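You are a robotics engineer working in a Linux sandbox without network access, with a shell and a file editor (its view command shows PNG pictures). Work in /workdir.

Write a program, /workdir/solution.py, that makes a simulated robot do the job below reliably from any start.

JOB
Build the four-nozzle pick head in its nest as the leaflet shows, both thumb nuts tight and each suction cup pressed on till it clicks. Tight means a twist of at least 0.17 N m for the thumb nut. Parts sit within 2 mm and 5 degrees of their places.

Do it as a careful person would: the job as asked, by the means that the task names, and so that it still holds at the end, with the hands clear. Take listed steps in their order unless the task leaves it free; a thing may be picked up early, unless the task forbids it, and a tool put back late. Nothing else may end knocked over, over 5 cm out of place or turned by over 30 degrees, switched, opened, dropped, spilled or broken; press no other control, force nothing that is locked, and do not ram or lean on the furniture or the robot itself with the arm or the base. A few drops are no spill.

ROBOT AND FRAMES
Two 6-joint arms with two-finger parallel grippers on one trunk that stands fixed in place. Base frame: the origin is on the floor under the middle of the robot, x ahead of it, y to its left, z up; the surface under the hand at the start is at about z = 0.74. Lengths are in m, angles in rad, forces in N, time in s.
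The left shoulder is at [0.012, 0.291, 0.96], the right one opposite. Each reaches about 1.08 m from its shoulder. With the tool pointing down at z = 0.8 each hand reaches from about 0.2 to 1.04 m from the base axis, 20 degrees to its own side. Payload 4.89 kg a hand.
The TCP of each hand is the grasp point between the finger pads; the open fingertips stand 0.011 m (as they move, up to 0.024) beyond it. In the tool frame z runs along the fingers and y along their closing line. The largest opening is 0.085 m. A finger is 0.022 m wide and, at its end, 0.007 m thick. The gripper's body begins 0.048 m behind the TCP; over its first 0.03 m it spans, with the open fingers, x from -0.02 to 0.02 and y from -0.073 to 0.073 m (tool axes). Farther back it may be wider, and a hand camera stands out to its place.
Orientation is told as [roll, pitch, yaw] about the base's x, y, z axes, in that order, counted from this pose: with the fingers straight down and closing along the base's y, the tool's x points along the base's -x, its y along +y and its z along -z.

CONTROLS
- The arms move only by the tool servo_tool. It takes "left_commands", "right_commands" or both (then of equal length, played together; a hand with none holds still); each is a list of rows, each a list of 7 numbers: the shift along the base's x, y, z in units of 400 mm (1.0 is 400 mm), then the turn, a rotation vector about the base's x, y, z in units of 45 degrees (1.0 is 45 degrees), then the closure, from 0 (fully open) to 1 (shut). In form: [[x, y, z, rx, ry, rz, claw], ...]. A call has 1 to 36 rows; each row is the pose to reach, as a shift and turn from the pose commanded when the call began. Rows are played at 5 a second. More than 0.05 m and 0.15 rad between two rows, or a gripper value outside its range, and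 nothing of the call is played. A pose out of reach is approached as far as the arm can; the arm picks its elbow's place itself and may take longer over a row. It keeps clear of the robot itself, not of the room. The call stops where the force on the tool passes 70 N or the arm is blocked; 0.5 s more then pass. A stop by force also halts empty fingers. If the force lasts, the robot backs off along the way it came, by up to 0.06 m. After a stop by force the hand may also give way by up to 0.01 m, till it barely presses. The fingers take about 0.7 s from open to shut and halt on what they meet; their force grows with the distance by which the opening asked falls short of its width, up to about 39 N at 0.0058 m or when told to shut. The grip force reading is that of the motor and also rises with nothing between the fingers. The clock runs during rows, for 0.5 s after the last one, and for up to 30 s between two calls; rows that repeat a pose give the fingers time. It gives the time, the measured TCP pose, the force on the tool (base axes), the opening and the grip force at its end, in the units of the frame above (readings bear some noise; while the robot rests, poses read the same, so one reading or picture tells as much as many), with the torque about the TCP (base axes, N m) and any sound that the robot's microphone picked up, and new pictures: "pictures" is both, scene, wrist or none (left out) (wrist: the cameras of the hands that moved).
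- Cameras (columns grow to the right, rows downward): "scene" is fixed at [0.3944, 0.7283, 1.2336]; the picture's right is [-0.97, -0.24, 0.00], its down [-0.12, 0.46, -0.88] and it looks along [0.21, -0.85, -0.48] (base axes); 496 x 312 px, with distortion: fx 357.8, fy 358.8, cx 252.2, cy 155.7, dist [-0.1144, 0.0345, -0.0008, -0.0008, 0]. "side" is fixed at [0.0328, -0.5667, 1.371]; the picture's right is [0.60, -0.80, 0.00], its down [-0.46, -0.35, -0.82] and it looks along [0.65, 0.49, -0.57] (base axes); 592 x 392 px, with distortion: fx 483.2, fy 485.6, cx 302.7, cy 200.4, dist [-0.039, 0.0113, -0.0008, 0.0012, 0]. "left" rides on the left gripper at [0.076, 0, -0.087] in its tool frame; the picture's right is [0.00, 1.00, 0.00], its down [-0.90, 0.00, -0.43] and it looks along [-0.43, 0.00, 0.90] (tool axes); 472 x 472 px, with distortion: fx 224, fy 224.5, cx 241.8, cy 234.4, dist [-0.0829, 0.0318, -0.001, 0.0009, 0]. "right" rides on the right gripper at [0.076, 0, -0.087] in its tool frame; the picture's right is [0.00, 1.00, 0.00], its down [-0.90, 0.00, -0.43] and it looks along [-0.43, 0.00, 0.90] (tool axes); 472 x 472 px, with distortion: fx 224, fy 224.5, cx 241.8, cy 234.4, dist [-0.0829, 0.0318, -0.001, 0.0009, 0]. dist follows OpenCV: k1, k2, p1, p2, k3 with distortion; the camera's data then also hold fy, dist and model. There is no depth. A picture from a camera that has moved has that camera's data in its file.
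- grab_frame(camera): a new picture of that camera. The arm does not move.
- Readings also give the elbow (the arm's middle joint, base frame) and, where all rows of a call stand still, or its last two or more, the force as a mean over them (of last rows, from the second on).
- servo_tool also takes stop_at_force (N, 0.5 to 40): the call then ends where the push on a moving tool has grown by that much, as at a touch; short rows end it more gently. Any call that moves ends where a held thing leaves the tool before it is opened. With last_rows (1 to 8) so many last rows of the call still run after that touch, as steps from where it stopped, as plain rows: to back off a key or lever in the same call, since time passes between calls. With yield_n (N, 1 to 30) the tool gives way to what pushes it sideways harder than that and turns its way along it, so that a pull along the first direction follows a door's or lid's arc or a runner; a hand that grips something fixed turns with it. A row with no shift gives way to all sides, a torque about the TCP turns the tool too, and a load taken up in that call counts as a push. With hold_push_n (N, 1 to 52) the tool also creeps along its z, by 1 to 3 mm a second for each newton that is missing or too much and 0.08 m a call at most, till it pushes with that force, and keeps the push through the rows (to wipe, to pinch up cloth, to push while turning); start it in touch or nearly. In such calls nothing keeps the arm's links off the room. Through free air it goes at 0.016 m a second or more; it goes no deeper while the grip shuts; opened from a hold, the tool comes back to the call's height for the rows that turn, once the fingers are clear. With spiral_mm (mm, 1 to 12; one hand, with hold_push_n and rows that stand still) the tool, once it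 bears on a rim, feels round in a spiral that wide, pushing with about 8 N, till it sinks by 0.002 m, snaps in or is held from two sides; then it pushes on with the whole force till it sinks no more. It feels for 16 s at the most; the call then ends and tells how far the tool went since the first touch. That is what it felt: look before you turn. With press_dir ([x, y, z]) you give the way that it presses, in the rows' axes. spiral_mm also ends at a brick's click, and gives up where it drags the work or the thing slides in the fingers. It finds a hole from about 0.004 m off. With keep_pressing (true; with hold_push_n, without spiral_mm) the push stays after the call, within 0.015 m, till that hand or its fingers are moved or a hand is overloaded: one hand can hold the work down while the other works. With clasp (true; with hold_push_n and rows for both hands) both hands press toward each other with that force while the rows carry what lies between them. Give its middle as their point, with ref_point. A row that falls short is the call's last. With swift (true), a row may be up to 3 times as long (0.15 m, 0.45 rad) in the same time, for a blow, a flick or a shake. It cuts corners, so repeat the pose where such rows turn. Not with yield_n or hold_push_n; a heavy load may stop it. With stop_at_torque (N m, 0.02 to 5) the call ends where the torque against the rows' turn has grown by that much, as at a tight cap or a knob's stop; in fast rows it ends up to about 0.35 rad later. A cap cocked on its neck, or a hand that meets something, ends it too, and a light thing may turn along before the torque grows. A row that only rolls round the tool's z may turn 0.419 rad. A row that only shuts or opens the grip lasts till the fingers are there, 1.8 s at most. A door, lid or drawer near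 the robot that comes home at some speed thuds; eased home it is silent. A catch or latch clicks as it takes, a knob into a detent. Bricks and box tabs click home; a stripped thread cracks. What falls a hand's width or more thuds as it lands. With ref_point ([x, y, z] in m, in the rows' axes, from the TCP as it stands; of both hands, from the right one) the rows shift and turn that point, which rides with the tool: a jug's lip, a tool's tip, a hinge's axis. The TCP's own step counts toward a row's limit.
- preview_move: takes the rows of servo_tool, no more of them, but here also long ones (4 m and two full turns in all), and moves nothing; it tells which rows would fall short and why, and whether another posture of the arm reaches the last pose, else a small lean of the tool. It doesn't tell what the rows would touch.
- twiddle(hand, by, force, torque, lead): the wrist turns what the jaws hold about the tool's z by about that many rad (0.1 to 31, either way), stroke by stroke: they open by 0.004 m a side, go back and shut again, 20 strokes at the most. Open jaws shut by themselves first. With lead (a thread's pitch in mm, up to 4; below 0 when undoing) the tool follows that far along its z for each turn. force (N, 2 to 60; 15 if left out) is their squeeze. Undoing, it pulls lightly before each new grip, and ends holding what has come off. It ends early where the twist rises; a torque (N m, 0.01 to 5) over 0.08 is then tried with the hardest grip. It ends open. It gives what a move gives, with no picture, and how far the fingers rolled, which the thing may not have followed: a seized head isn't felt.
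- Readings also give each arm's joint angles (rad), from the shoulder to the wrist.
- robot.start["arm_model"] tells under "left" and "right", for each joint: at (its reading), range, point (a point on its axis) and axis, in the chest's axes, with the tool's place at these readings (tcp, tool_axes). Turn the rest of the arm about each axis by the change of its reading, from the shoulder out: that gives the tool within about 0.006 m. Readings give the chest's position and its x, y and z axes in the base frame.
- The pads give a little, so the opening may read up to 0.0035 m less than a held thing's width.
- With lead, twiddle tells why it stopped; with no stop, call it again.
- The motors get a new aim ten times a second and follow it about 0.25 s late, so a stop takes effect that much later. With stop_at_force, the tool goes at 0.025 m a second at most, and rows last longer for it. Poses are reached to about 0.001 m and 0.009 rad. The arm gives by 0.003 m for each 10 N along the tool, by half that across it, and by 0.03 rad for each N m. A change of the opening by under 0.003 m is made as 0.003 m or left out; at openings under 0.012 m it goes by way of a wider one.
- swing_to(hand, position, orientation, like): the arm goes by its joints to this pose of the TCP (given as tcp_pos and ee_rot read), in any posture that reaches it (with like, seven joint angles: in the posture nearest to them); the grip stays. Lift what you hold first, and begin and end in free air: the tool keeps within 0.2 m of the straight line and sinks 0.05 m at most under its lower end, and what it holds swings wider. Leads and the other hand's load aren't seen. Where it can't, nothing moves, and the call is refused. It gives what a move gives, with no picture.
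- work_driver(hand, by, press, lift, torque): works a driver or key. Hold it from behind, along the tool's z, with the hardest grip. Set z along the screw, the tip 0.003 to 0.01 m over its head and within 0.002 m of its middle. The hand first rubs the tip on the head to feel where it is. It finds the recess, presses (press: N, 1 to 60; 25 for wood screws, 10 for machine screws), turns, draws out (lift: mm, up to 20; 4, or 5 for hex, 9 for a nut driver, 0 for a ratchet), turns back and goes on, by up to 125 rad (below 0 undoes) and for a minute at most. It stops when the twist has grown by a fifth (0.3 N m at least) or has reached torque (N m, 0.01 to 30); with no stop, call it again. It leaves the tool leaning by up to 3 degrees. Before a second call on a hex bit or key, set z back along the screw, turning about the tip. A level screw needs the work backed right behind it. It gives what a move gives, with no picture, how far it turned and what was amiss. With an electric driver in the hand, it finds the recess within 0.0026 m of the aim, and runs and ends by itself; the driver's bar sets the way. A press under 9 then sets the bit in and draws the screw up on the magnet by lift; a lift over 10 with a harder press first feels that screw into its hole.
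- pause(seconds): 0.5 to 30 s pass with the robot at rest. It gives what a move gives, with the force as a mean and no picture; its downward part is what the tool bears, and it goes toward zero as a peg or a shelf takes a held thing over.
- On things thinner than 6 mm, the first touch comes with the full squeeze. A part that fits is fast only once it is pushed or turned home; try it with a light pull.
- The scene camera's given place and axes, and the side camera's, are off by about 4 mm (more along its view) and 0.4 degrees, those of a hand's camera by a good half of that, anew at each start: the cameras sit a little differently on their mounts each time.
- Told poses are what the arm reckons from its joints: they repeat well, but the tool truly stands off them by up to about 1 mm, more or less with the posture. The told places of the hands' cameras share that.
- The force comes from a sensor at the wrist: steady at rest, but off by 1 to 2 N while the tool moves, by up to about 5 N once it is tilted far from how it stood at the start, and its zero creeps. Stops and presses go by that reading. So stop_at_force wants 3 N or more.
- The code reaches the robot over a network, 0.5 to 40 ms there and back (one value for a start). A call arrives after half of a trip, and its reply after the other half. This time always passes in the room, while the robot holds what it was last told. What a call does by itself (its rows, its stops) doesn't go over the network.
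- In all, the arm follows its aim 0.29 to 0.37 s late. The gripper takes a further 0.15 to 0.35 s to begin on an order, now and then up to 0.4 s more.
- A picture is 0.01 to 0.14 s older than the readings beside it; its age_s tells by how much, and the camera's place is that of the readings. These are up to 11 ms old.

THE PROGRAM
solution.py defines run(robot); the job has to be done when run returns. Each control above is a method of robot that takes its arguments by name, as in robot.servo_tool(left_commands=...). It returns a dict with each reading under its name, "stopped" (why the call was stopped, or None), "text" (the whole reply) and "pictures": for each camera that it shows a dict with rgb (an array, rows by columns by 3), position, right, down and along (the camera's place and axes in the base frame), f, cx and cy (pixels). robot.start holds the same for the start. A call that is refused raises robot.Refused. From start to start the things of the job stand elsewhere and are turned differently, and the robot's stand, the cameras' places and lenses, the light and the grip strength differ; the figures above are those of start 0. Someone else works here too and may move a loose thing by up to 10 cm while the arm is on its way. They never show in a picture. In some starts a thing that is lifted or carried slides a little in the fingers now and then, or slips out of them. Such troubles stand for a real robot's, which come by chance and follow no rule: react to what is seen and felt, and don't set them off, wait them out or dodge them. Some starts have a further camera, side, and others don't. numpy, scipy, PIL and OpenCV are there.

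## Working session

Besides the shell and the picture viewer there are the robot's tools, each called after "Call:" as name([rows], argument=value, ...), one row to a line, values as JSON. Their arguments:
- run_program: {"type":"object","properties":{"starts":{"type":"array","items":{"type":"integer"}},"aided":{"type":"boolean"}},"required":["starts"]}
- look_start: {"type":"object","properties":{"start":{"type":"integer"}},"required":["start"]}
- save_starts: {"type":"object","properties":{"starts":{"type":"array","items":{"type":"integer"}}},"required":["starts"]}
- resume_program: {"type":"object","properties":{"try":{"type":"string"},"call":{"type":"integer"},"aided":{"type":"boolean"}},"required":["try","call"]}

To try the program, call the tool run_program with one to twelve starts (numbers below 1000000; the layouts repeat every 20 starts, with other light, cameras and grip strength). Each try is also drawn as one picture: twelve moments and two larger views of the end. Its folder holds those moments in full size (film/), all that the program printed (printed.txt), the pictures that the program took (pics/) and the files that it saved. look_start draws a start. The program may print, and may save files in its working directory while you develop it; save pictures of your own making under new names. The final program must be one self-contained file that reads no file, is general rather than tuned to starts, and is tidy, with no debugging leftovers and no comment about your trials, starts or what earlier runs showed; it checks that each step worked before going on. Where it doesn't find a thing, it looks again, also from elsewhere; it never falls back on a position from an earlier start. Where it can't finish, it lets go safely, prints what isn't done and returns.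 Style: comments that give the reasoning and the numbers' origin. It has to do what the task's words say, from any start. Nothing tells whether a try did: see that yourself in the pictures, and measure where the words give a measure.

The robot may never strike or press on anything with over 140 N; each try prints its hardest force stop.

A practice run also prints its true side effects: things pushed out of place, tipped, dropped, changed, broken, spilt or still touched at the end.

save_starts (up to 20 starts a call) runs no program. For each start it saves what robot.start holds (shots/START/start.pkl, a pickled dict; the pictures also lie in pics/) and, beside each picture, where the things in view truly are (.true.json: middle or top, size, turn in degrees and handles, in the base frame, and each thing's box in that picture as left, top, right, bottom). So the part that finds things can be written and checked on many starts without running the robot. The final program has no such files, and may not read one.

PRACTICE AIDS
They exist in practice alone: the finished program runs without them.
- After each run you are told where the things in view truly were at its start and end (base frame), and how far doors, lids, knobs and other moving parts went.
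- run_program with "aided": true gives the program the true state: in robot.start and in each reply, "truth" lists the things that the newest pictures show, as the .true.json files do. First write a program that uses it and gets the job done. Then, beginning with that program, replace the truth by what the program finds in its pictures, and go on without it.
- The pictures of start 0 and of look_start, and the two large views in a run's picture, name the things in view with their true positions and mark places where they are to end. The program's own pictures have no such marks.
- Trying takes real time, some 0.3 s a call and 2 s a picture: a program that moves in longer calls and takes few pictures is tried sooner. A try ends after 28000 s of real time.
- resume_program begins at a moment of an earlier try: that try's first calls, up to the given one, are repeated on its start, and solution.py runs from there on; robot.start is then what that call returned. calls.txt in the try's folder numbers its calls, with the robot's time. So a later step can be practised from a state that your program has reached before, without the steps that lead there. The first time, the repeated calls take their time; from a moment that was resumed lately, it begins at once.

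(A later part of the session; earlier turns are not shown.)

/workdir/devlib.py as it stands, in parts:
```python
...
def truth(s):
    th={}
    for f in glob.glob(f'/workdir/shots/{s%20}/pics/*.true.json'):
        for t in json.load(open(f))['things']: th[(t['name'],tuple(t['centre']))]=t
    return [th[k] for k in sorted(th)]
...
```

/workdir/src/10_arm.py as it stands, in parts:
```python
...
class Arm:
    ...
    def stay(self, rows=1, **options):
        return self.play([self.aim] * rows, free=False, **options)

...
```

```bash
cd /workdir; cat src/50_find.py src/60_scene.py
```

```text
# ---------------------------------------------------------------- finding things

CELL = 0.002


class Mosaic:
    """The colours on a level plane, blended from the views; those from straight above count most."""

    def __init__(self, views, height, low, high, sharp=12):
        self.low = np.array(low, float)
        x, y = np.meshgrid(np.arange(low[0], high[0], CELL), np.arange(low[1], high[1], CELL), indexing="ij")
        self.points = np.stack([x, y, np.full_like(x, height)], -1)
        total, weight = np.zeros(x.shape + (3,), np.float32), np.zeros(x.shape, np.float32)
        for view in views:
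            uv = view.project(self.points)
            share = sample(view.clear, uv) * unit(view.place - self.points)[..., 2] ** sharp
            total += share[..., None] * sample(view.logs, uv)
            weight += share
        self.seen = weight > 0.5 ** sharp
        self.logs = self.seen[..., None] * total / np.maximum(weight, 1e-9)[..., None]

    def best_match(self, image, shape, size, yaws):
        """Where a shape, a function of its own x and y that gives weights, fits an image best:
        score, place and yaw."""
        x, y = np.meshgrid(*[np.arange(-size, size + 1e-4, CELL, np.float32)] * 2, indexing="ij")
        best = (-np.inf, None, 0.0)
        for yaw in yaws:
            kernel = shape(x * np.cos(yaw) + y * np.sin(yaw), y * np.cos(yaw) - x * np.sin(yaw))
            scores = cv2.filter2D(image.astype(np.float32), -1, kernel.astype(np.float32), borderType=cv2.BORDER_CONSTANT)
            if scores.max() > best[0]:
                best = (scores.max(), self.points[np.unravel_index(scores.argmax(), scores.shape)], yaw)
        return best[0], np.append(best[1][:2], BENCH), best[2]


def framed(half_length, half_width, frame=0.008):
    """Weights for a rectangle that stands out from a frame round it; a perfect match scores 1."""
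    def shape(x, y):
        out = np.maximum(np.abs(x) - half_length, np.abs(y) - half_width)
        inside, border, ring = out < 0, (out < 0) & (out > -frame), (out > 0) & (out < frame)
        return 0.5 * inside / inside.sum() + 0.5 * border / border.sum() - ring / ring.sum()
    return shape


def shades(logs):
    """Soft masks for the colours of the job. In these logs the racks read (0.2, 0.2, -0.2), the bar
    (-0.4, -0.35, 0.45) and the nest (-1, 0.15, -0.1); shadows change the light but not the colour."""
    light, red, blue = np.moveaxis(logs, -1, 0)
    return {DARK: ramp(-light, 0.3, 0.8) * ramp(red - blue, -0.15, 0.05) * ramp(-red, -0.7, -0.45) * ramp(blue, -0.5, -0.3),
            PALE: ramp(red - blue, 0.1, 0.26) * ramp(light, -0.6, -0.3) * ramp(blue, -0.5, -0.35),
            BLUE: ramp(blue - red, 0.15, 0.55),
            RED: ramp(red, 0.45, 0.9) * ramp(red + blue, 0.2, 0.5),
            BRASS: ramp(-blue, 0.17, 0.3) * ramp(-red - blue, 0.0, 0.12) * ramp(red, 0.02, 0.08)}


FLAT_LOOKS = {"nest": (DARK, 0.112, 0.032, 0.010), "rack": (PALE, 0.084, 0.050, 0.014),
              "block": (PALE, 0.087, 0.017, 0.022), "bar": (BLUE, 0.086, 0.013, 0.008)}


def find_flat(kind, views, low, high, known, allowed=None):
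    """The best place for a flat thing within an area, apart from the things already known."""
    tint, half_length, half_width, height = FLAT_LOOKS[kind]
    mosaic = Mosaic(views, BENCH + height, low, high)
    taken = distance_to(solids_near([t for t in known if not t.round], mosaic.points[0, 0], 2.0),
                        mosaic.points * [1, 1, 0]) < 0.002
    if allowed:
        taken |= ~allowed(mosaic.points)
    score, place, yaw = mosaic.best_match(shades(mosaic.logs)[tint] * ~taken, framed(half_length, half_width),
                                          0.124, np.radians(np.arange(-180, 0, 3)))
    thing = Thing(kind, place, turn(UP * yaw))
    thing.score = score
    return thing


def ground(solids, points):
    """The height of what a part would rest on at these places; pegs and studs don't count."""
    height = np.full(points.shape[:-1], BENCH)
    for solid in solids[solids[:, 3] > 0]:
        height = np.where(distance_to(solid[None], points * [1, 1, 0]) < 0, np.maximum(height, solid[6]), height)
    return height


def resting(kind, middle, level, axis=UP):
    """A round part with its axis along `axis`, its middle over a place and its lowest point on a level."""
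    thing = Thing(kind, np.append(middle[:2], 0.0) - axis * HEIGHT[kind] / 2, along_axis(axis))
    thing.pos[2] += level - thing.foothold()[2]
    return thing


def fallen_axes(kind):
    """The ways a part can lie: cups slope from lip to body, and a nut may lean on an edge."""
    rings = np.vstack(ROUND[kind][2])
    slope = (rings[-1, 1] - rings[0, 1]) / (rings[-1, 0] - rings[0, 0]) * ("cup" in kind)
    if kind == "nut":
        return [unit(heading(a) + UP * rise) for a in np.arange(10) * np.pi / 5 for rise in (0.2, 0.7, 1.8)] + [-UP]
    if kind in ("bush", "sleeve"):
        return [heading(a) for a in np.arange(10) * np.pi / 10]
    return [unit(heading(a) + UP * slope) for a in np.arange(20) * np.pi / 10] + [-UP]


def ways_of(thing):
    """Upright parts can only slide; one that has fallen may rest on an edge, so it is free."""
    if not thing.round:
        return FLAT
    if abs(thing.axis[2]) > 0.999:
        return SLIDE
    return np.vstack([SLIDE, RISE, np.hstack([np.zeros((2, 3)), 0.2 * thing.axes.T[:2]])])


def best_views(views, point, count=6):
    """The nearest views of a point, passing over those from a direction already taken."""
    chosen = []
    for view in sorted((v for v in views if v.sees(point)), key=lambda v: np.linalg.norm(v.place - point)):
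        if all(unit(view.place - point) @ unit(v.place - point) < 0.985 for v in chosen):
            chosen.append(view)
    return chosen[:count]


def scan(thing, views, solids, radius):
    """Slides a part over the ground round its place, to where its outline has the most contrast."""
    steps = np.arange(-radius, radius + 1e-4, 0.0015)
    shifts = np.stack([*np.meshgrid(steps, steps), np.zeros((len(steps),) * 2)], -1).reshape(-1, 3)
    foothold = thing.foothold()
    shifts[:, 2] = ground(solids, foothold + shifts) - foothold[2]
    total, count = np.zeros(len(shifts)), 1
    for view in views:
        points, normals, tints = visible_outline(thing, view, solids)
        uv = view.project(points) + (view.project(thing.middle + shifts) - view.project(thing.middle))[:, None]
        probe = normals * max(1.2, 0.001 * view.scale(thing.middle))
        contrast = np.sum((sample(view.logs, uv - probe) - sample(view.logs, uv + probe)) * tints, -1)
        total, count = total + np.tanh(contrast / 0.5).sum(1), count + len(points)
    thing.pos += shifts[total.argmax()]
    thing.score = total.max() / count
    return thing


def rate(thing, views, solids):
    """How well the pictures bear a thing out: its edges and, for a round part, its colour."""
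    share, count = agreement(thing, views, solids)
    if thing.round and thing.kind != "shaft" and count:
        tint, colours = ROUND[thing.kind][0], []
        for view in views:
            points, normals, tints = visible_outline(thing, view, solids)
            inner = (view.project(points) - normals * 0.002 * view.scale(thing.middle))[(tints == tint).all(1)]
            colours.append(shades(sample(view.logs, inner))[tint])
        share *= ramp(np.concatenate(colours + [[0]]).mean(), 0.15, 0.45)
    return share


SURE = 0.6          # parts rate 0.6 to 0.95 where they are, and other shapes below 0.5


def identify(kinds, place, views, fixtures, radius=0.009):
    """The best guess at which of these kinds rests near a place, and how. Most stand upright."""
    views, solids = best_views(views, place), solids_near(fixtures, place, 0.1)
    best = Thing(kinds[0], place)
    for fallen in (False, True):
        guesses = [scan(resting(kind, place, ground(solids, place), axis), views[:4 if fallen else 6], solids, radius)
                   for kind in kinds for axis in (fallen_axes(kind) if fallen else [UP])]
        for thing in sorted(guesses, key=lambda t: -t.score)[:4]:
            if thing.score > 0.05:
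                refine(thing, views, solids, ways_of(thing), (4, 3, 2, 2, 1.5) if fallen else (3, 2, 1.5))
                sunk = -distance_to(solids, np.vstack(thing.hulls())).min()
                thing.score = rate(thing, views, solids) * ramp(-sunk, -0.004, -0.0025)
                best = max(best, thing, key=lambda t: t.score)
        if best.score > SURE + 0.1 or max(t.score for t in guesses) < 0.04:
            break
    return best


def find_parts(wanted, views, low, high, known, allowed):
    """Up to wanted[kind] loose parts of each kind in an area. Colour blobs give the candidates,
    and their outlines in the pictures decide."""
    mosaic = Mosaic(views, BENCH + 0.016, low, high, sharp=6)
    fixtures = [t for t in known if not t.round]
    free = allowed(mosaic.points) & mosaic.seen
    for thing in known:
        if thing.round or thing.kind == "block":
            free &= distance_to(thing.solids(), mosaic.points * [1, 1, 0]) > 0.001
    found = []
    for tint in (RED, BRASS, BLUE, DARK):
        kinds = [kind for kind in wanted if wanted[kind] and ROUND[kind][0] == tint]
        image = shades(mosaic.logs)[tint]
        for thing in fixtures if kinds else []:
            # On a fixture of its own colour a part only shows as a darker spot.
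            on = distance_to(thing.solids(), mosaic.points * [1, 1, 0])
            if (thing.kind, tint) in (("nest", DARK), ("bar", BLUE)) and (on < -0.003).any():
                light = mosaic.logs[..., 0]
                image = np.where(on < 0.002, image * ramp(np.median(light[on < -0.003]) - light, 0.05, 0.4), image)
        # What a 30 mm square of the colour explains is no small part.
        image = ndimage.gaussian_filter(image * free, 2.2)
        blobs = image - np.maximum(ndimage.grey_opening(image, 15), 0.5 * ndimage.gaussian_filter(image, 7))
        peaks = np.argwhere((blobs == ndimage.maximum_filter(blobs, 7)) & (blobs > 0.06))
        peaks = sorted(map(tuple, peaks), key=lambda peak: -blobs[peak])
        for peak in peaks[:24]:
            short = [kind for kind in kinds if sum(t.kind == kind and t.score > SURE for t in found) < wanted[kind]]
            if short and all(np.linalg.norm((t.middle - mosaic.points[peak])[:2]) > 0.012 for t in found if t.score > SURE):
                found.append(identify(kinds, mosaic.points[peak], views, fixtures))
    parts = []
    for thing in sorted(found, key=lambda t: -t.score):
        apart = all(np.linalg.norm(thing.middle - t.middle) > 0.012 for t in parts + known if t.round)
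        if thing.score > 0.3 and apart and sum(t.kind == thing.kind for t in parts) < wanted[thing.kind]:
            parts.append(thing)
    find_parts.all = found
    return parts


def find_leaflet(views, nest):
    """The middle of the leaflet's lower edge and its yaw: 0.424 m of white with the bench before it."""
    def shape(x, y):
        board, before = (np.abs(x) < 0.212) & (y > 0) & (y < 0.02), (np.abs(x) < 0.222) & (y > -0.01) & (y < 0.02)
        return board / board.sum() - (before & ~board) / (before & ~board).sum()
    mosaic = Mosaic(views, BENCH + 0.003, nest.pos[:2] + [0.06, -0.4], nest.pos[:2] + [0.36, 0.4])
    _, place, yaw = mosaic.best_match(shades(mosaic.logs)[PALE], shape, 0.224, np.radians(np.arange(-110, -69, 2)))
    return Thing("leaflet", place, turn(UP * yaw))


# ---------------------------------------------------------------- room for the hand

LEAFLET_LEAN = 0.57         # it leans back by this much for each metre of height
WALL = 0.19                 # behind the leaflet's lower edge


@functools.lru_cache(None)
def hand_points(gap_mm, fine):
    """Points on the hand's surface in the tool frame, and how uncertain the outline is at each."""
    points, doubt = [], []
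    for box in hand_boxes(gap_mm / 1000):
        fingertip = box[5] > 0
        spacing = (0.004 if fingertip else 0.009) * (1 if fine else 2)
        ticks = [np.linspace(a, b, int(np.ceil((b - a) / spacing)) + 1) for a, b in box.reshape(3, 2)]
        grid = np.stack(np.meshgrid(*ticks), -1).reshape(-1, 3)
        points.append(grid[((grid == box[::2]) | (grid == box[1::2])).any(1)])
        doubt.append(np.full(len(points[-1]), 0.0 if fingertip else 0.003))
    return np.vstack(points), np.concatenate(doubt)


class Scene:
    """What is known to be on the bench."""

    def __init__(self):
        self.things, self.leaflet = [], None
        self.strange = np.zeros((0, 7))     # solids over whatever else the survey showed

    def all(self, *kinds):
        return [thing for thing in self.things if thing.kind in kinds]

    def one(self, kind):
        return self.all(kind)[0]

    def solids(self, point, radius, without=()):
        near = np.hypot(*(self.strange[:, :2] - point[:2]).T) < radius
        return np.vstack([solids_near([t for t in self.things if t not in without], point, radius), self.strange[near]])

    def before_leaflet(self, points):
        """Distance from the leaflet and from the wall behind it."""
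        x, y, z = np.moveaxis(self.leaflet.local(points), -1, 0)
        face = (LEAFLET_LEAN * z - y) / np.hypot(1, LEAFLET_LEAN)
        side = np.abs(x) - 0.214
        return np.minimum(np.where(np.minimum(face, side) > 0, np.hypot(face, side), np.maximum(face, side)), WALL - y)

    def note_strangers(self, mosaic):
        """Covers what is neither bench nor a known thing with posts. Their height isn't seen, so it is
        taken as 30 mm and rises toward the middle of a large patch, up to 0.15 m."""
        known = distance_to(solids_near(self.things, mosaic.points[0, 0], 2.0), mosaic.points * [1, 1, 0]) < 0.016
        odd = (np.hypot(mosaic.logs[..., 1], mosaic.logs[..., 2]) > 0.15) & ~known & (self.before_leaflet(mosaic.points) > 0.012)
        depth = ndimage.distance_transform_edt(ndimage.binary_opening(odd, iterations=2)) * CELL
        depth = ndimage.maximum_filter(depth, 7)[3::7, 3::7]
        places, tops = mosaic.points[3::7, 3::7][depth > 0], np.clip(depth[depth > 0], 0.03, 0.15)
        self.strange = np.column_stack([places[:, :2], np.zeros((len(tops), 3)), np.full(len(tops), 0.009), BENCH + tops])

    def room(self, arm, pose, gap, solids):
        """The hand's clearance at a pose from what stands up beside it; below zero if it is out of
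        reach, or within 1 mm of what lies under the fingertips."""
        if not (arm.reaches(*pose) and arm.reaches(pose[0] + UP * 0.05, pose[1])):
            return -1.0
        local, doubt = hand_points(round(gap * 1000), True)
        points = pose[0] + local @ pose[1].T
        _, _, elbow, first_joint, wrist, _ = arm.posture(*pose)
        joints = np.array([first_joint, wrist, (first_joint + wrist) / 2, 0.75 * first_joint + 0.25 * elbow])
        # The wrist's housings reach 60 mm from their axes.
        points, doubt = np.vstack([points, joints]), np.append(doubt, [0.075] * len(joints))
        lows = points[:, 2] - doubt
        near = lows < solids[:, 6].max(initial=0) + 0.012
        under = solids[:, 6] < lows.min() + 0.001
        below, beside = (np.min(distance_to(solids[which], points[near]) - doubt[near], initial=1) for which in (under, ~under))
        if min(below, lows.min() - BENCH) < 0.001:
            return -0.001
        return min(beside, np.min(self.before_leaflet(points) - doubt) - 0.003, 0.012)

    def lift_needed(self, points, solids, margin):
        """How far points have to rise to pass over everything by a margin."""
        x, y, z = self.leaflet.local(points).T
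        lift = max(margin - z.min(), np.max(np.minimum((y + margin) / LEAFLET_LEAN, 0.29) - z,
                                            where=np.abs(x) < 0.214 + margin, initial=0))
        points = points[points[:, 2] < solids[:, 6].max(initial=0) + margin]
        for top in np.unique(solids[:, 6]):
            over = distance_to(solids[solids[:, 6] == top], points * [1, 1, 0]) < margin
            lift = np.max(top + margin - points[:, 2], where=over, initial=lift)
        return lift

    def route(self, arm, end, load=None):
        """Poses from the hand's aim to `end`: straight up, across as low as what stands between allows,
        so that a part which slips doesn't fall far, and straight down. `load` is the held thing with
        its pose in the tool frame."""
        local = hand_points(round(arm.gap * 1000), False)[0]
        if load:
            local = np.vstack([local, load.corners()])
        line = [arm.aim] + arm.line(arm.aim, end, speed=0.3)
        heights = []
        for pos, axes in line:
            solids = self.solids(pos, 0.13)
            heights.append(pos[2] + self.lift_needed(pos + local @ axes.T, solids, 0.012))
        # Neighbouring poses share their need, as the arm lags and rounds its corners.
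        heights = ndimage.maximum_filter1d(heights, 5, mode="nearest")
        for _ in range(12):
            heights = np.maximum(heights, ndimage.maximum_filter1d(heights, 3, mode="nearest") - 0.012)
        across = [(np.append(pos[:2], z), axes) for (pos, axes), z in zip(line, heights)]
        poses = []
        if across[0][0][2] > arm.aim[0][2] + 0.002:
            poses += arm.line(arm.aim, across[0], speed=0.6) + across[:1]
        poses += across[3:-1:3] + across[-1:]
        if across[-1][0][2] > end[0][2] + 0.0002:
            poses += across[-1:] * 2 + arm.line(across[-1], end, speed=0.5)
        return poses
```

```bash
cd /workdir; cat src/70_survey.py src/dev_hook.py expc.py devlib.py build.sh
```

```text
# ---------------------------------------------------------------- looking round

PARTS = {"bush": 4, "sleeve": 2, "nut": 2, "black cup": 2, "blue cup": 2}


class Watcher:
    """Moves the hands about and keeps the scene up to date from their cameras."""

    def __init__(self, robot):
        self.link = Link(robot)
        self.arms = [Arm(self.link, "left"), Arm(self.link, "right")]
        self.scene = Scene()

    def within_reach(self, arm, pose):
        """The pose, drawn toward the shoulder as far as needed."""
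        pos, axes = pose
        while arm.posture(pos, axes)[0] < 0.015 and np.linalg.norm((pos - arm.base)[:2]) > 0.5:
            pos = pos + 0.01 * unit((arm.base - pos) * [1, 1, 0])
        return pos, axes

    def look_down(self, places):
        """A view from each hand, with its camera at these places."""
        move_both(self.arms, [self.within_reach(arm, camera_at(place, 0.0)) for arm, place in zip(self.arms, places)])
        return [look(arm) for arm in self.arms]

    def go(self, arm, pose, load=None):
        """Takes a hand to a pose, with the other one out of its way."""
        for other in self.arms:
            if other is not arm and other.aim[0][1] * other.sign < 0.5:
                self.park(other)
        stopped = arm.play(self.scene.route(arm, pose, load))
        if stopped:
            raise Setback(f"the {arm.side} hand was stopped: {stopped}")

    def park(self, arm):
        arm.play(self.scene.route(arm, (np.array([0.36, 0.56 * arm.sign, 0.98]), tool_axes(0.0))))

    def survey(self):
        """Finds the nest from high up, the rest from a grid of views 0.28 m over the bench, and
        calibrates the cameras on the flat things."""
        scene = self.scene
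        views = self.look_down([[0.60, 0.16, 1.12], [0.60, -0.16, 1.12]])
        x, y, _ = find_flat("nest", views, (0.4, -0.4), (0.9, 0.4), []).pos
        y = np.clip(y, -0.05, 0.05)
        pairs = [(0.33, -0.11), (0.11, -0.33)]
        for ahead in (0.10, -0.03, -0.16, -0.27):
            for left, right in pairs:
                views += self.look_down([[x + ahead, y + left, 1.02], [x + ahead, y + right, 1.02]])
            pairs.reverse()
        self.area = (x - 0.38, -0.56), (x + 0.24, 0.52)
        nest = find_flat("nest", views, (x - 0.1, y - 0.25), (x + 0.1, y + 0.25), [])
        scene.things, scene.leaflet = [nest], find_leaflet(views, nest)
        for kind in ("rack", "rack", "block", "bar"):
            scene.things.append(find_flat(kind, views, *self.area, scene.things, self.open_bench))
        max(scene.all("rack"), key=lambda t: t.pos[1]).kind = "shaft rack"
        nest.pos = nest.world([0, 0.002, 0])
        rack = scene.one("shaft rack")
        scene.things += [Thing("shaft", rack.world(hole)) for hole in RACK_HOLES]
        for arm in self.arms[::-1]:
            # Turning the hand about the nest tells a shift of the camera from one of the arm.
            outward = np.arctan2(*(nest.pos - arm.base)[1::-1])
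            for yaw, tilt, back in ((outward - 1.7, 0.0, 0.05), (0.0, -0.35, 0.12), (0.0, 0.2, 0.0), (outward + 1.7, 0.0, 0.05)):
                self.go(arm, self.within_reach(arm, camera_at(nest.pos + UP * 0.22 - back * heading(yaw), yaw, tilt)))
                views.append(look(arm))
        calibrate(self.arms, [t for t in scene.things if not t.round], views)
        for shaft, hole in zip(scene.all("shaft"), RACK_HOLES):
            shaft.pos = rack.world(hole)
        scene.things += find_parts(PARTS, views, *self.area, scene.things, self.open_bench)
        scene.note_strangers(Mosaic(views, BENCH + 0.01, (x - 0.38, -0.7), (x + 0.3, 0.6)))

    def open_bench(self, points):
        """Leaves out the leaflet, whose drawings have the parts' colours."""
        x, y, _ = np.moveaxis(self.scene.leaflet.local(points), -1, 0)
        return (y < -0.004) | (np.abs(x) > 0.225 + 0.6 * y)


# ---- development only
import pickle, time, os, sys, glob
class Logged:
    def __init__(s, robot):
        s._r = robot; s.start = robot.start; s.Refused = robot.Refused; s.n = 0
        s.f = open('log.pkl', 'wb'); pickle.dump(('start', {}, robot.start), s.f)
    def __getattr__(s, name):
        def f(**kw):
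            o = getattr(s._r, name)(**kw); s.n += 1
            pickle.dump((name, kw, o), s.f); s.f.flush()
            return o
        return f
def show(a, tag=''):
    o = a.link.reply
    print('%-8s #%d' % (tag, a.link.robot.n), 'p', (a.pos * 1000).round(1), 'F', a.force.round(1), 'T', a.read('wrist_torque').round(2), 'gap %.1f' % (a.gap * 1000), a.read('gripper_force'), o['stopped'] or '', o.get('sound') or '')
def keep(job):
    d = dict(arms=[{k: v for k, v in a.__dict__.items() if k != 'link'} for a in job.arms], area=job.area,
             things=[t.__dict__ for t in job.scene.things], leaflet=job.scene.leaflet.__dict__, strange=job.scene.strange)
    pickle.dump(d, open('state_%d.pkl' % job.link.robot.n, 'wb')); return job.link.robot.n
def restore(job, run, n):
    d = pickle.load(open(glob.glob('/workdir/runs/%s*/state_%d.pkl' % (run, n))[0], 'rb'))
    for a, x in zip(job.arms, d['arms']): a.__dict__.update(x)
    def mk(x):
        t = Thing(x['kind'], x['pos']); t.__dict__.update(x); return t
    job.area = d['area']; job.scene.things = [mk(x) for x in d['things']]; job.scene.leaflet = mk(d['leaflet']); job.scene.strange = d['strange']
    job.link.robot.n = n
np.set_printoptions(suppress=True, linewidth=170, precision=4)
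def hold_pose(pos, h, yaw, width):
    return np.array(pos) + UP*(h + tip_reach(width)), tool_axes(yaw)
def tail(a):
    t=a.link.reply['text'].split('\n'); i=[k for k,l in enumerate(t) if l.startswith('chest axes')][0]
    return ' / '.join(t[i+1:])
def sh(a,tag,ref=0):
    print('%-7s#%d'%(tag,a.link.robot.n),((a.pos-ref)*1000).round(1),'F',a.force.round(1),'gap %.1f'%(a.gap*1000),tail(a)[:230].replace("; the commanded pose now lies on the row's line, as far along as the tool got",'').replace('the force on the tool changed by as much as was asked','touch'))
def pick(job, t, h, w, open_=0.010, yaws=None, arm=None):
    sc=job.scene; a = arm or job.arms[int(t.pos[1] < -0.05)]; sol=sc.solids(t.pos,0.25,[t])
    yaw=max(yaws if yaws is not None else np.arange(-8,9)*np.pi/12, key=lambda y: sc.room(a,hold_pose(t.pos,h,y,w),w+open_,sol)-1e-4*abs(y))
    a.set_gap(w+open_); P=hold_pose(t.pos,h,yaw,w)
    job.go(a,(P[0]+UP*(HEIGHT[t.kind]-h+0.012),P[1])); v=look(a); old=t.pos.copy()
    if t.kind!='shaft': refine(t,[v],[],ways_of(t))
    print('--',t.kind,a.side,'seen',((t.pos-old)*1000).round(2),'rate %.2f'%rate(t,[v],[]))
    P=hold_pose(t.pos,h,yaw,w); a.move(*P,stop_at_force=5); a.set_gap(0); sh(a,'grip',P[0]); look(a)
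    load=Thing(t.kind,(t.pos-P[0])@P[1],P[1].T@t.axes); sc.things.remove(t)
    return a,load
import pickle,numpy as np,cv2,glob,json,types,os
def load(run):
    g=glob.glob(f'/workdir/runs/{run}/log.pkl') or glob.glob(f'/workdir/runs/{run}*/log.pkl')
    f=open(g[0],'rb');L=[]
    try:
        while 1:L.append(pickle.load(f))
    except (EOFError,pickle.UnpicklingError): pass
    return L
def lib():
    m=types.ModuleType('sol')
    for f in sorted(glob.glob('/workdir/src/[0-9]*.py')): exec(compile(open(f).read(),f,'exec'),m.__dict__)
    return m
def replay(S,run,upto=None):
    """-> link, arms, views rebuilt from a log"""
    L=load(run); rob=types.SimpleNamespace(start=L[0][2]); link=S.Link(rob)
    arms={s:S.Arm(link,s) for s in('left','right')}; views=[]
    for i,(n,kw,o) in enumerate(L[1:upto],1):
        if 'clock' in o: link.reply=o
        if n=='grab_frame' and kw['camera'] in arms:
            v=S.View(arms[kw['camera']],o['pictures'][kw['camera']]); v.call=i; views.append(v)
    for v in views: v.refresh()
    return link,arms,views
def truth(s):
    th={}
    for f in glob.glob(f'/workdir/shots/{s%20}/pics/*.true.json'):
        for t in json.load(open(f))['things']: th[(t['name'],tuple(t['centre']))]=t
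    return [th[k] for k in sorted(th)]
def tile(ims,cols):
    h=max(i.shape[0] for i in ims);w=max(i.shape[1] for i in ims)
    ims=[i if i.ndim==3 else np.dstack([i]*3) for i in ims]
    ims=[cv2.copyMakeBorder(np.clip(i,0,255).astype('u1'),0,h-i.shape[0]+2,0,w-i.shape[1]+2,0) for i in ims]
    while len(ims)%cols: ims.append(np.zeros_like(ims[0]))
    return np.vstack([np.hstack(ims[i:i+cols]) for i in range(0,len(ims),cols)])
def save(name,rgb): cv2.imwrite('/workdir/v/'+name,np.clip(rgb,0,255).astype('u1')[...,::-1])
np.set_printoptions(suppress=True,linewidth=170,precision=4)
def scene(S,s):
    link,arms,views=replay(S,f'006_start{s}'); th,cal=pickle.load(open(f'/workdir/v/cal{s}.pkl','rb'))
    for a,(m,o) in zip(arms.values(),cal): a.mount,a.offset=m,o
    for v in views: v.refresh()
    return link,arms,views,[S.Thing(*t) for t in th]
def crop(S,v,c,h=0.03,n=200,things=()):
    u=v.project(c); k=v.scale(c)*h*2/n
    M=np.array([[k,0,u[0]-k*n/2],[0,k,u[1]-k*n/2]])
    im=cv2.warpAffine(v.rgb,M,(n,n),flags=cv2.INTER_CUBIC|cv2.WARP_INVERSE_MAP); im=np.clip(im*150/np.median(v.rgb[...,1][v.clear>0]),0,255).astype('u1').copy()
    for t in things:
        for p in (v.project(t.outline(v)[0])-u)/k+n/2: cv2.circle(im,(int(p[0]*16),int(p[1]*16)),12,(0,255,0),-1,cv2.LINE_AA,4)
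    return im
#!/bin/bash
# build.sh [exp file]: dev build
cd /workdir; cat src/[0-9]*.py src/dev_hook.py $1 > solution.py; python3 -m py_compile solution.py
```

```bash
cd /workdir
cat exp4.py exp5.py exp6.py exp7.py; cat t1.py t3.py; ls runs; ls v | head -80
```

```text
def hold_pose(pos, h, yaw, width):
    return np.array(pos) + UP*(h + tip_reach(width)), tool_axes(yaw)
def run(robot):
    job = Watcher(Logged(robot)); t0=time.process_time(); job.survey(); sc = job.scene
    print('cpu', time.process_time()-t0, 'state', keep(job), len(sc.strange))
    print([(t.kind, (t.pos*1000).round(1).tolist(), round(float(t.score),2)) for t in sc.things])
    a = job.arms[0]; b = sc.one('block'); nest = sc.one('nest')
    a.set_gap(0.046)
    P = hold_pose(b.pos, 0.009, b.yaw, 0.034)
    print('room', sc.room(a, P, 0.046, sc.solids(b.pos, 0.2, [b])))
    job.go(a, (P[0]+UP*0.03, P[1])); v = look(a); q = refine(b.copy(), [v], [], FLAT); print('seen', (q.pos-b.pos)*1000, q.yaw-b.yaw)
    P = hold_pose(q.pos, 0.009, q.yaw, 0.034)
    a.move(*P, stop_at_force=5); show(a, 'down')
    a.set_gap(0); show(a, 'grip'); print(a.link.reply.keys()); look(a)
    a.shift(UP*0.02); show(a, 'lift'); v = look(a)
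    load = Thing('block', (b.pos-P[0])@P[1], P[1].T@q.axes); sc.things.remove(b)
    G = hold_pose(nest.pos+UP*0.01, 0.009, nest.yaw, 0.034)
    job.go(a, (G[0]+UP*0.009, G[1]), load); show(a, 'hover'); v = look(a)
    q = refine(Thing('block', nest.pos+UP*0.019, nest.axes), [v], [], FLAT); print('held', nest.local(q.pos)*1000, q.yaw-nest.yaw)
    a.move(G[0]-UP*0.003, stop_at_force=6); show(a, 'insert'); print((a.pos-G[0])*1000, a.link.reply['text'])
    a.set_gap(0.046); show(a, 'open'); a.shift(UP*0.04); v = look(a)
    q = refine(Thing('block', nest.pos+UP*0.01, nest.axes), [v], [], FLAT); print('placed', nest.local(q.pos)*1000, q.yaw-nest.yaw)
    q.fitted=True; sc.things.append(q); print('state', keep(job))
def hold_pose(pos, h, yaw, width):
    return np.array(pos) + UP*(h + tip_reach(width)), tool_axes(yaw)
def tail(a):
    t=a.link.reply['text'].split('\n'); i=[k for k,l in enumerate(t) if l.startswith('chest axes')][0]
    return ' / '.join(t[i+1:])
def sh(a,tag,ref=0):
    print('%-7s#%d'%(tag,a.link.robot.n),((a.pos-ref)*1000).round(1),'F',a.force.round(1),'gap %.1f'%(a.gap*1000),tail(a)[:230].replace("; the commanded pose now lies on the row's line, as far along as the tool got",'').replace('the force on the tool changed by as much as was asked','touch'))
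def pick(job, t, h, w, open_=0.010, yaws=None, arm=None):
    sc=job.scene; a = arm or job.arms[int(t.pos[1] < -0.05)]; sol=sc.solids(t.pos,0.25,[t])
    yaw=max(yaws if yaws is not None else np.arange(-8,9)*np.pi/12, key=lambda y: sc.room(a,hold_pose(t.pos,h,y,w),w+open_,sol)-1e-4*abs(y))
    a.set_gap(w+open_); P=hold_pose(t.pos,h,yaw,w)
    job.go(a,(P[0]+UP*(HEIGHT[t.kind]-h+0.012),P[1])); v=look(a); old=t.pos.copy()
    if t.kind!='shaft': refine(t,[v],[],ways_of(t))
    print('--',t.kind,a.side,'seen',((t.pos-old)*1000).round(2),'rate %.2f'%rate(t,[v],[]))
    P=hold_pose(t.pos,h,yaw,w); a.move(*P,stop_at_force=5); a.set_gap(0); sh(a,'grip',P[0]); look(a)
    load=Thing(t.kind,(t.pos-P[0])@P[1],P[1].T@t.axes); sc.things.remove(t)
    return a,load
def run(robot):
    job = Watcher(Logged(robot)); restore(job,'008',64); sc=job.scene; b=sc.one('block')
    for t,x,off in zip(sc.all('bush'),PITCHES,(0,0.0006,0.0012,0.0025)):
        a,load=pick(job,t,0.019,0.016)
        mouth=b.world([x,0,0.024]); G=hold_pose(mouth+[off,0,0],0.019,b.yaw,0.016)
        job.go(a,(G[0]+UP*0.003,G[1]),load); look(a); G=hold_pose(mouth,0.019,b.yaw,0.016)
        a.shift(-UP*0.0215,stop_at_force=5); sh(a,'in',G[0])
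        if a.pos[2]>G[0][2]-0.005:
            a.stay(2,hold_push_n=8,spiral_mm=4); sh(a,'spiral',G[0])
        a.shift(-UP*0.005,stop_at_force=12); sh(a,'more',G[0])
        a.set_gap(0.026); a.shift(UP*0.025); v=look(a)
        q=refine(Thing('bush',mouth-UP*0.017),[v],b.solids(),RISE,(5,3,2)); print('foot',(b.local(q.pos)*1000).round(1)); q.fitted=True; sc.things.append(q)
    print('state',keep(job))
    for t,u,off in zip(sc.all('shaft'),sc.all('bush'),(0,0.0006,0.0012,0.002)):
        a,load=pick(job,t,0.045,0.008,0.012)
        mouth=u.world([0,0,0.026]); G=hold_pose(mouth+[off,0,0],0.045,b.yaw,0.008)
        job.go(a,(G[0]+UP*0.003,G[1]),load); look(a); G=hold_pose(mouth,0.045,b.yaw,0.008)
        a.shift(-UP*0.028,stop_at_force=5); sh(a,'in',G[0])
        if a.pos[2]>G[0][2]-0.005:
            a.stay(2,hold_push_n=8,spiral_mm=4); sh(a,'spiral',G[0])
        a.set_gap(0.02); a.shift(UP*0.03); v=look(a)
        q=Thing('shaft',mouth-UP*0.021); q.fitted=True; sc.things.append(q)
    for t,x,off in zip(sc.all('sleeve'),STUDS,(0,0.001)):
        a,load=pick(job,t,0.018,0.014)
        mouth=b.world([x,0,0.074]); G=hold_pose(mouth+[off,0,0],0.018,b.yaw,0.014)
        job.go(a,(G[0]+UP*0.003,G[1]),load); look(a); G=hold_pose(mouth,0.018,b.yaw,0.014)
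        a.shift(-UP*0.056,stop_at_force=5); sh(a,'in',G[0])
        if a.pos[2]>G[0][2]-0.005:
            a.stay(2,hold_push_n=8,spiral_mm=4); sh(a,'spiral',G[0])
        a.set_gap(0.024); a.shift(UP*0.045); v=look(a)
        q=Thing('sleeve',mouth-UP*0.05); q.fitted=True; sc.things.append(q)
    print('state',keep(job))
def hold_pose(pos, h, yaw, width):
    return np.array(pos) + UP*(h + tip_reach(width)), tool_axes(yaw)
def tail(a):
    t=a.link.reply['text'].split('\n'); i=[k for k,l in enumerate(t) if l.startswith('chest axes')][0]
    return ' / '.join(t[i+1:])
def sh(a,tag,ref=0):
    print('%-7s#%d'%(tag,a.link.robot.n),((a.pos-ref)*1000).round(1),'F',a.force.round(1),'gap %.1f'%(a.gap*1000),tail(a)[:230].replace("; the commanded pose now lies on the row's line, as far along as the tool got",'').replace('the force on the tool changed by as much as was asked','touch'))
def pick(job, t, h, w, open_=0.010, yaws=None, arm=None):
    sc=job.scene; a = arm or job.arms[int(t.pos[1] < -0.05)]; sol=sc.solids(t.pos,0.25,[t])
    yaw=max(yaws if yaws is not None else np.arange(-8,9)*np.pi/12, key=lambda y: sc.room(a,hold_pose(t.pos,h,y,w),w+open_,sol)-1e-4*abs(y))
    a.set_gap(w+open_); P=hold_pose(t.pos,h,yaw,w)
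    job.go(a,(P[0]+UP*(HEIGHT[t.kind]-h+0.012),P[1])); v=look(a); old=t.pos.copy()
    if t.kind!='shaft': refine(t,[v],[],ways_of(t))
    print('--',t.kind,a.side,'seen',((t.pos-old)*1000).round(2),'rate %.2f'%rate(t,[v],[]))
    P=hold_pose(t.pos,h,yaw,w); a.move(*P,stop_at_force=5); a.set_gap(0); sh(a,'grip',P[0]); look(a)
    load=Thing(t.kind,(t.pos-P[0])@P[1],P[1].T@t.axes); sc.things.remove(t)
    return a,load
def run(robot):
    job = Watcher(Logged(robot)); restore(job,'009',209); sc=job.scene; b=sc.one('block')
    t=sc.one('bar'); a,load=pick(job,t,0.0015,0.026,0.012,[wrap(t.yaw,np.pi)])
    yaw=b.yaw if t.yaw*0+wrap(t.yaw,np.pi)<0 else b.yaw+np.pi
    G=hold_pose(b.world([0,0,0.058]),0.0015,yaw,0.026)
    job.go(a,(G[0]+UP*0.026,G[1]),load); v=look(a)
    q=refine(Thing('bar',b.world([0,0,0.084]),b.axes),[v],[],FLAT); print('held',b.local(q.pos)*1000,q.yaw-b.yaw)
    a.shift(-UP*0.032,stop_at_force=5); sh(a,'in',G[0]); look(a)
    if a.pos[2]>G[0][2]+0.002:
        a.stay(2,hold_push_n=8,spiral_mm=3); sh(a,'spiral',G[0])
    a.set_gap(0.036); a.shift(UP*0.03); v=look(a)
    q=refine(Thing('bar',b.world([0,0,0.058]),b.axes),[v],[],np.vstack([FLAT,RISE])); print('bar',b.local(q.pos)*1000,q.yaw-b.yaw); q.fitted=True; sc.things.append(q)
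    print('state',keep(job))
    for t,x in zip(sc.all('nut'),STUDS):
        a,load=pick(job,t,0.004,0.024)
        mouth=b.world([x,0,0.074]); G=hold_pose(mouth,0.004,b.yaw*(1 if x<0 else -1)*0,0.024)
        G=hold_pose(mouth,0.004,b.yaw,0.024)
        job.go(a,(G[0]+UP*0.003,G[1]),load); look(a)
        a.shift(-UP*0.012,stop_at_force=4); sh(a,'on',G[0])
        for k in range(3):
            r=job.link.call('twiddle',hand=a.side,by=20,force=15,torque=0.25,lead=1.0); a.lose_track(); print(r['clock'],a.read('ee_rot'),a.read('wrist_torque'),((a.pos-G[0])*1000).round(1),a.gap,tail(a))
            if r['stopped']: break
        a.closure=1-a.gap/FULL_GAP; a.shift(UP*0.025); v=look(a)
        q=refine(Thing('nut',mouth-UP*0.008),[v],[],RISE,(5,3,2)); print('foot',(b.local(q.pos)*1000).round(1)); q.fitted=True; sc.things.append(q)
        print('state',keep(job))
def hold_pose(pos, h, yaw, width):
    return np.array(pos) + UP*(h + tip_reach(width)), tool_axes(yaw)
def tail(a):
    t=a.link.reply['text'].split('\n'); i=[k for k,l in enumerate(t) if l.startswith('chest axes')][0]
    return ' / '.join(t[i+1:])
def sh(a,tag,ref=0):
    print('%-7s#%d'%(tag,a.link.robot.n),((a.pos-ref)*1000).round(1),'F',a.force.round(1),'gap %.1f'%(a.gap*1000),tail(a)[:230].replace("; the commanded pose now lies on the row's line, as far along as the tool got",'').replace('the force on the tool changed by as much as was asked','touch'))
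def pick(job, t, h, w, open_=0.010, yaws=None, arm=None):
    sc=job.scene; a = arm or job.arms[int(t.pos[1] < -0.05)]; sol=sc.solids(t.pos,0.25,[t])
    yaw=max(yaws if yaws is not None else np.arange(-8,9)*np.pi/12, key=lambda y: sc.room(a,hold_pose(t.pos,h,y,w),w+open_,sol)-1e-4*abs(y))
    a.set_gap(w+open_); P=hold_pose(t.pos,h,yaw,w)
    job.go(a,(P[0]+UP*(HEIGHT[t.kind]-h+0.012),P[1])); v=look(a); old=t.pos.copy()
    if t.kind!='shaft': refine(t,[v],[],ways_of(t))
    print('--',t.kind,a.side,'seen',((t.pos-old)*1000).round(2),'rate %.2f'%rate(t,[v],[]))
    P=hold_pose(t.pos,h,yaw,w); a.move(*P,stop_at_force=5); a.set_gap(0); sh(a,'grip',P[0]); look(a)
    load=Thing(t.kind,(t.pos-P[0])@P[1],P[1].T@t.axes); sc.things.remove(t)
    return a,load
def run(robot):
    job = Watcher(Logged(robot)); restore(job,'011',251); sc=job.scene; b=sc.one('block')
    cups=[sc.all('black cup')[0],sc.all('blue cup')[0],sc.all('black cup')[1],sc.all('blue cup')[1]]
    for k,(t,x) in enumerate(zip(cups,PITCHES)):
        w=0.02 if 'black' in t.kind else 0.016; h=(0.003,0.003,0.008,0.008)[k]
        a,load=pick(job,t,h,w)
        mouth=b.world([x,0,0.080]); G=hold_pose(mouth+[(0,0,0.0008,0.0012)[k],0,0],h,b.yaw,w)
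        job.go(a,(G[0]+UP*0.004,G[1]),load); look(a); G=hold_pose(mouth,h,b.yaw,w)
        a.shift(-UP*0.014,stop_at_force=4); sh(a,'on',G[0])
        if k%2==0:
            for f in (8,14,22):
                a.stay(8,hold_push_n=f); sh(a,'push%d'%f,G[0])
                if 'click' in tail(a): break
        else:
            for i in range(4):
                a.shift(-UP*0.002,free=False); sh(a,'step',G[0])
                if 'click' in tail(a): break
        look(a); a.shift(UP*0.004,stop_at_force=4); sh(a,'pull',G[0])
        a.set_gap(w+0.01); a.shift(UP*0.03); v=look(a)
        q=refine(Thing(t.kind,mouth-UP*0.008),[v],[],RISE,(5,3,2)); print('foot',(b.local(q.pos)*1000).round(1)); q.fitted=True; sc.things.append(q)
    print('state',keep(job))
from devlib import *
import time,sys
S=lib(); out={}
for s in map(int,sys.argv[1:]):
    link,arms,views=replay(S,f'006_start{s}'); t0=time.time()
    nest=S.find_flat('nest',views[:2],(0.4,-0.4),(0.9,0.4),[]); c=nest.pos
    leaf=S.find_leaflet(views[:10],nest)
    lo,hi=(c[0]-0.36,-0.52),(c[0]+0.195,0.5); known=[]
    for k in('nest','rack','rack','block','bar'): known.append(S.find_flat(k,views[:18],lo,hi,known))
    known[0].pos=known[0].world([0,0.002,0])
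    r=max(known[1:3],key=lambda t:t.pos[1]); r.kind='shaft rack'
    A=list(arms.values()); S.calibrate(A,known,views)
    print(s,(leaf.pos-known[0].pos).round(3),np.degrees(leaf.yaw).round(),[(k.kind[:2],round(float(k.score),2),round(S.agreement(k,views,[])[0],2).item()) for k in known])
    pickle.dump(([(k.kind,k.pos,k.axes) for k in known+[leaf]],[(a.mount,a.offset) for a in A]),open(f'v/cal{s}.pkl','wb'))
from devlib import *
import time,sys
S=lib()
for s in map(int,sys.argv[1:]):
    link,arms,views,known=scene(S,s); leaf=known.pop(); c=known[0].pos; t0=time.time()
    lo,hi=(c[0]-0.36,-0.53),(c[0]+0.22,0.5)
    allowed=lambda P:(leaf.local(P)[...,1]<-0.004)|(abs(leaf.local(P)[...,0])>0.27)
    parts=S.find_parts({'bush':4,'sleeve':2,'nut':2,'black cup':2,'blue cup':2},views,lo,hi,known,allowed)
    T=[t for t in truth(s) if t['size'][0]<0.03 and 'shaft' not in t['name']]; o=[]
    for p in sorted(parts,key=lambda p:p.kind):
        t=min(T,key=lambda t:np.linalg.norm(p.middle-t['centre'])); d=np.linalg.norm(p.middle-t['centre'])*1000
        tk={'g':'bush','sp':'sleeve'}.get(t['name'][0]) or ('sleeve' if 'sleeve' in t['name'] else 'black cup' if t['size'][0]>0.018 else 'blue cup')
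        bad=(p.kind!='nut' and (tk!=p.kind or d>2 or (t['tilt']>45)!=p.lying)) or (p.kind=='nut' and d<15)
        o.append('%s%s%s %.2f/%s'%('!!' if bad else '',p.kind[:3],'' if p.axis[2]>.999 else '%d'%np.degrees(np.arccos(p.axis[2])),p.score,'%.1f'%d if p.kind!='nut' else ''))
    print(s,'%.0fs'%(time.time()-t0),len(parts),' '.join(o),'| rej',['%s %.2f'%(t.kind[:3],t.score) for t in S.find_parts.all if t not in parts and t.score>0.45])
    pickle.dump([(k.kind,k.pos,k.axes) for k in parts],open(f'v/parts{s}.pkl','wb'))
002_start0
003_start0
004_start0
005_start0
006_start0
006_start1
006_start11
006_start14
006_start15
006_start16
006_start2
006_start3
006_start4
006_start5
006_start6
006_start8
007_start9
008_start9
009_start9
010_start9
011_start9
012_start9
0_left.png
0_right.png
0_scene.png
0_side.png
T.pkl
a.png
b.png
cal.pkl
cal0.pkl
cal1.pkl
cal11.pkl
cal14.pkl
cal15.pkl
cal16.pkl
cal2.pkl
cal3.pkl
cal4.pkl
cal5.pkl
cal6.pkl
cal8.pkl
par.pkl
parts0.pkl
parts1.pkl
parts11.pkl
parts14.pkl
parts15.pkl
parts16.pkl
parts2.pkl
parts3.pkl
parts4.pkl
parts5.pkl
parts6.pkl
parts8.pkl
side_0.png
side_1.png
side_2.png
side_3.png
side_4.png
```

```bash
cd /workdir; python3 - <<'EOF'
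from devlib import *
for s in range(20):
    th=truth(s)
    out=[]
    for t in th:
        n=t['name']; c=np.array(t['centre']); sz=np.array(t['size'])
        if any(k in n for k in('bush','sleeve','cup')):
            H={'bush':.026,'sleeve':.034,'cup':.021}[[k for k in('bush','sleeve','cup') if k in n][0]]
            if abs(c[2]-(0.74+H/2))>0.0012: out.append('%s(%.3f,%.3f,%.3f)'%(n,*c))
    print(s,out)
print(truth(0)[0])
EOF
```

```text
0 ['guide bush(0.446,-0.060,0.761)', 'guide bush(0.601,-0.132,0.758)', 'guide bush(0.602,-0.026,0.758)', 'suction cup(0.592,-0.223,0.760)']
1 ['guide bush(0.612,-0.172,0.758)', 'guide bush(0.651,0.089,0.748)', 'suction cup(0.608,0.048,0.761)', 'suction cup(0.661,-0.153,0.747)']
2 ['suction cup(0.605,0.048,0.748)']
3 ['guide bush(0.463,0.038,0.748)', 'spacer sleeve(0.567,-0.191,0.767)', 'spacer sleeve(0.654,0.059,0.747)', 'suction cup(0.407,-0.246,0.759)', 'suction cup(0.575,-0.120,0.761)']
4 ['guide bush(0.447,0.065,0.748)', 'guide bush(0.600,0.024,0.763)', 'suction cup(0.674,-0.167,0.747)']
5 ['guide bush(0.704,-0.083,0.763)', 'spacer sleeve(0.489,-0.286,0.747)', 'suction cup(0.705,-0.263,0.760)']
6 ['guide bush(0.570,0.098,0.748)', 'spacer sleeve(0.596,-0.285,0.767)']
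7 ['guide bush(0.474,0.166,0.761)']
8 ['guide bush(0.527,0.163,0.748)', 'suction cup(0.504,0.093,0.759)', 'suction cup(0.654,-0.223,0.760)']
9 []
10 ['suction cup(0.604,-0.024,0.761)', 'suction cup(0.635,-0.237,0.760)']
11 ['suction cup(0.715,-0.221,0.760)']
12 ['guide bush(0.750,0.027,0.763)']
13 ['suction cup(0.653,-0.056,0.761)']
14 ['guide bush(0.651,-0.035,0.758)', 'suction cup(0.661,0.045,0.761)']
15 ['guide bush(0.590,-0.087,0.758)', 'suction cup(0.604,-0.145,0.760)', 'suction cup(0.653,0.015,0.747)']
16 ['guide bush(0.746,-0.002,0.763)']
17 ['suction cup(0.705,0.018,0.761)']
18 ['spacer sleeve(0.557,-0.287,0.767)', 'suction cup(0.645,-0.087,0.761)']
19 ['suction cup(0.563,-0.077,0.759)', 'suction cup(0.735,-0.317,0.760)']
{'name': 'guide bush', 'centre': [0.446, -0.06, 0.761], 'size': [0.016, 0.016, 0.026], 'yaw': -105.0, 'tilt': 0, 'foot_top_z': [0.748, 0.774], 'box': [132, 101, 149, 115]}
```

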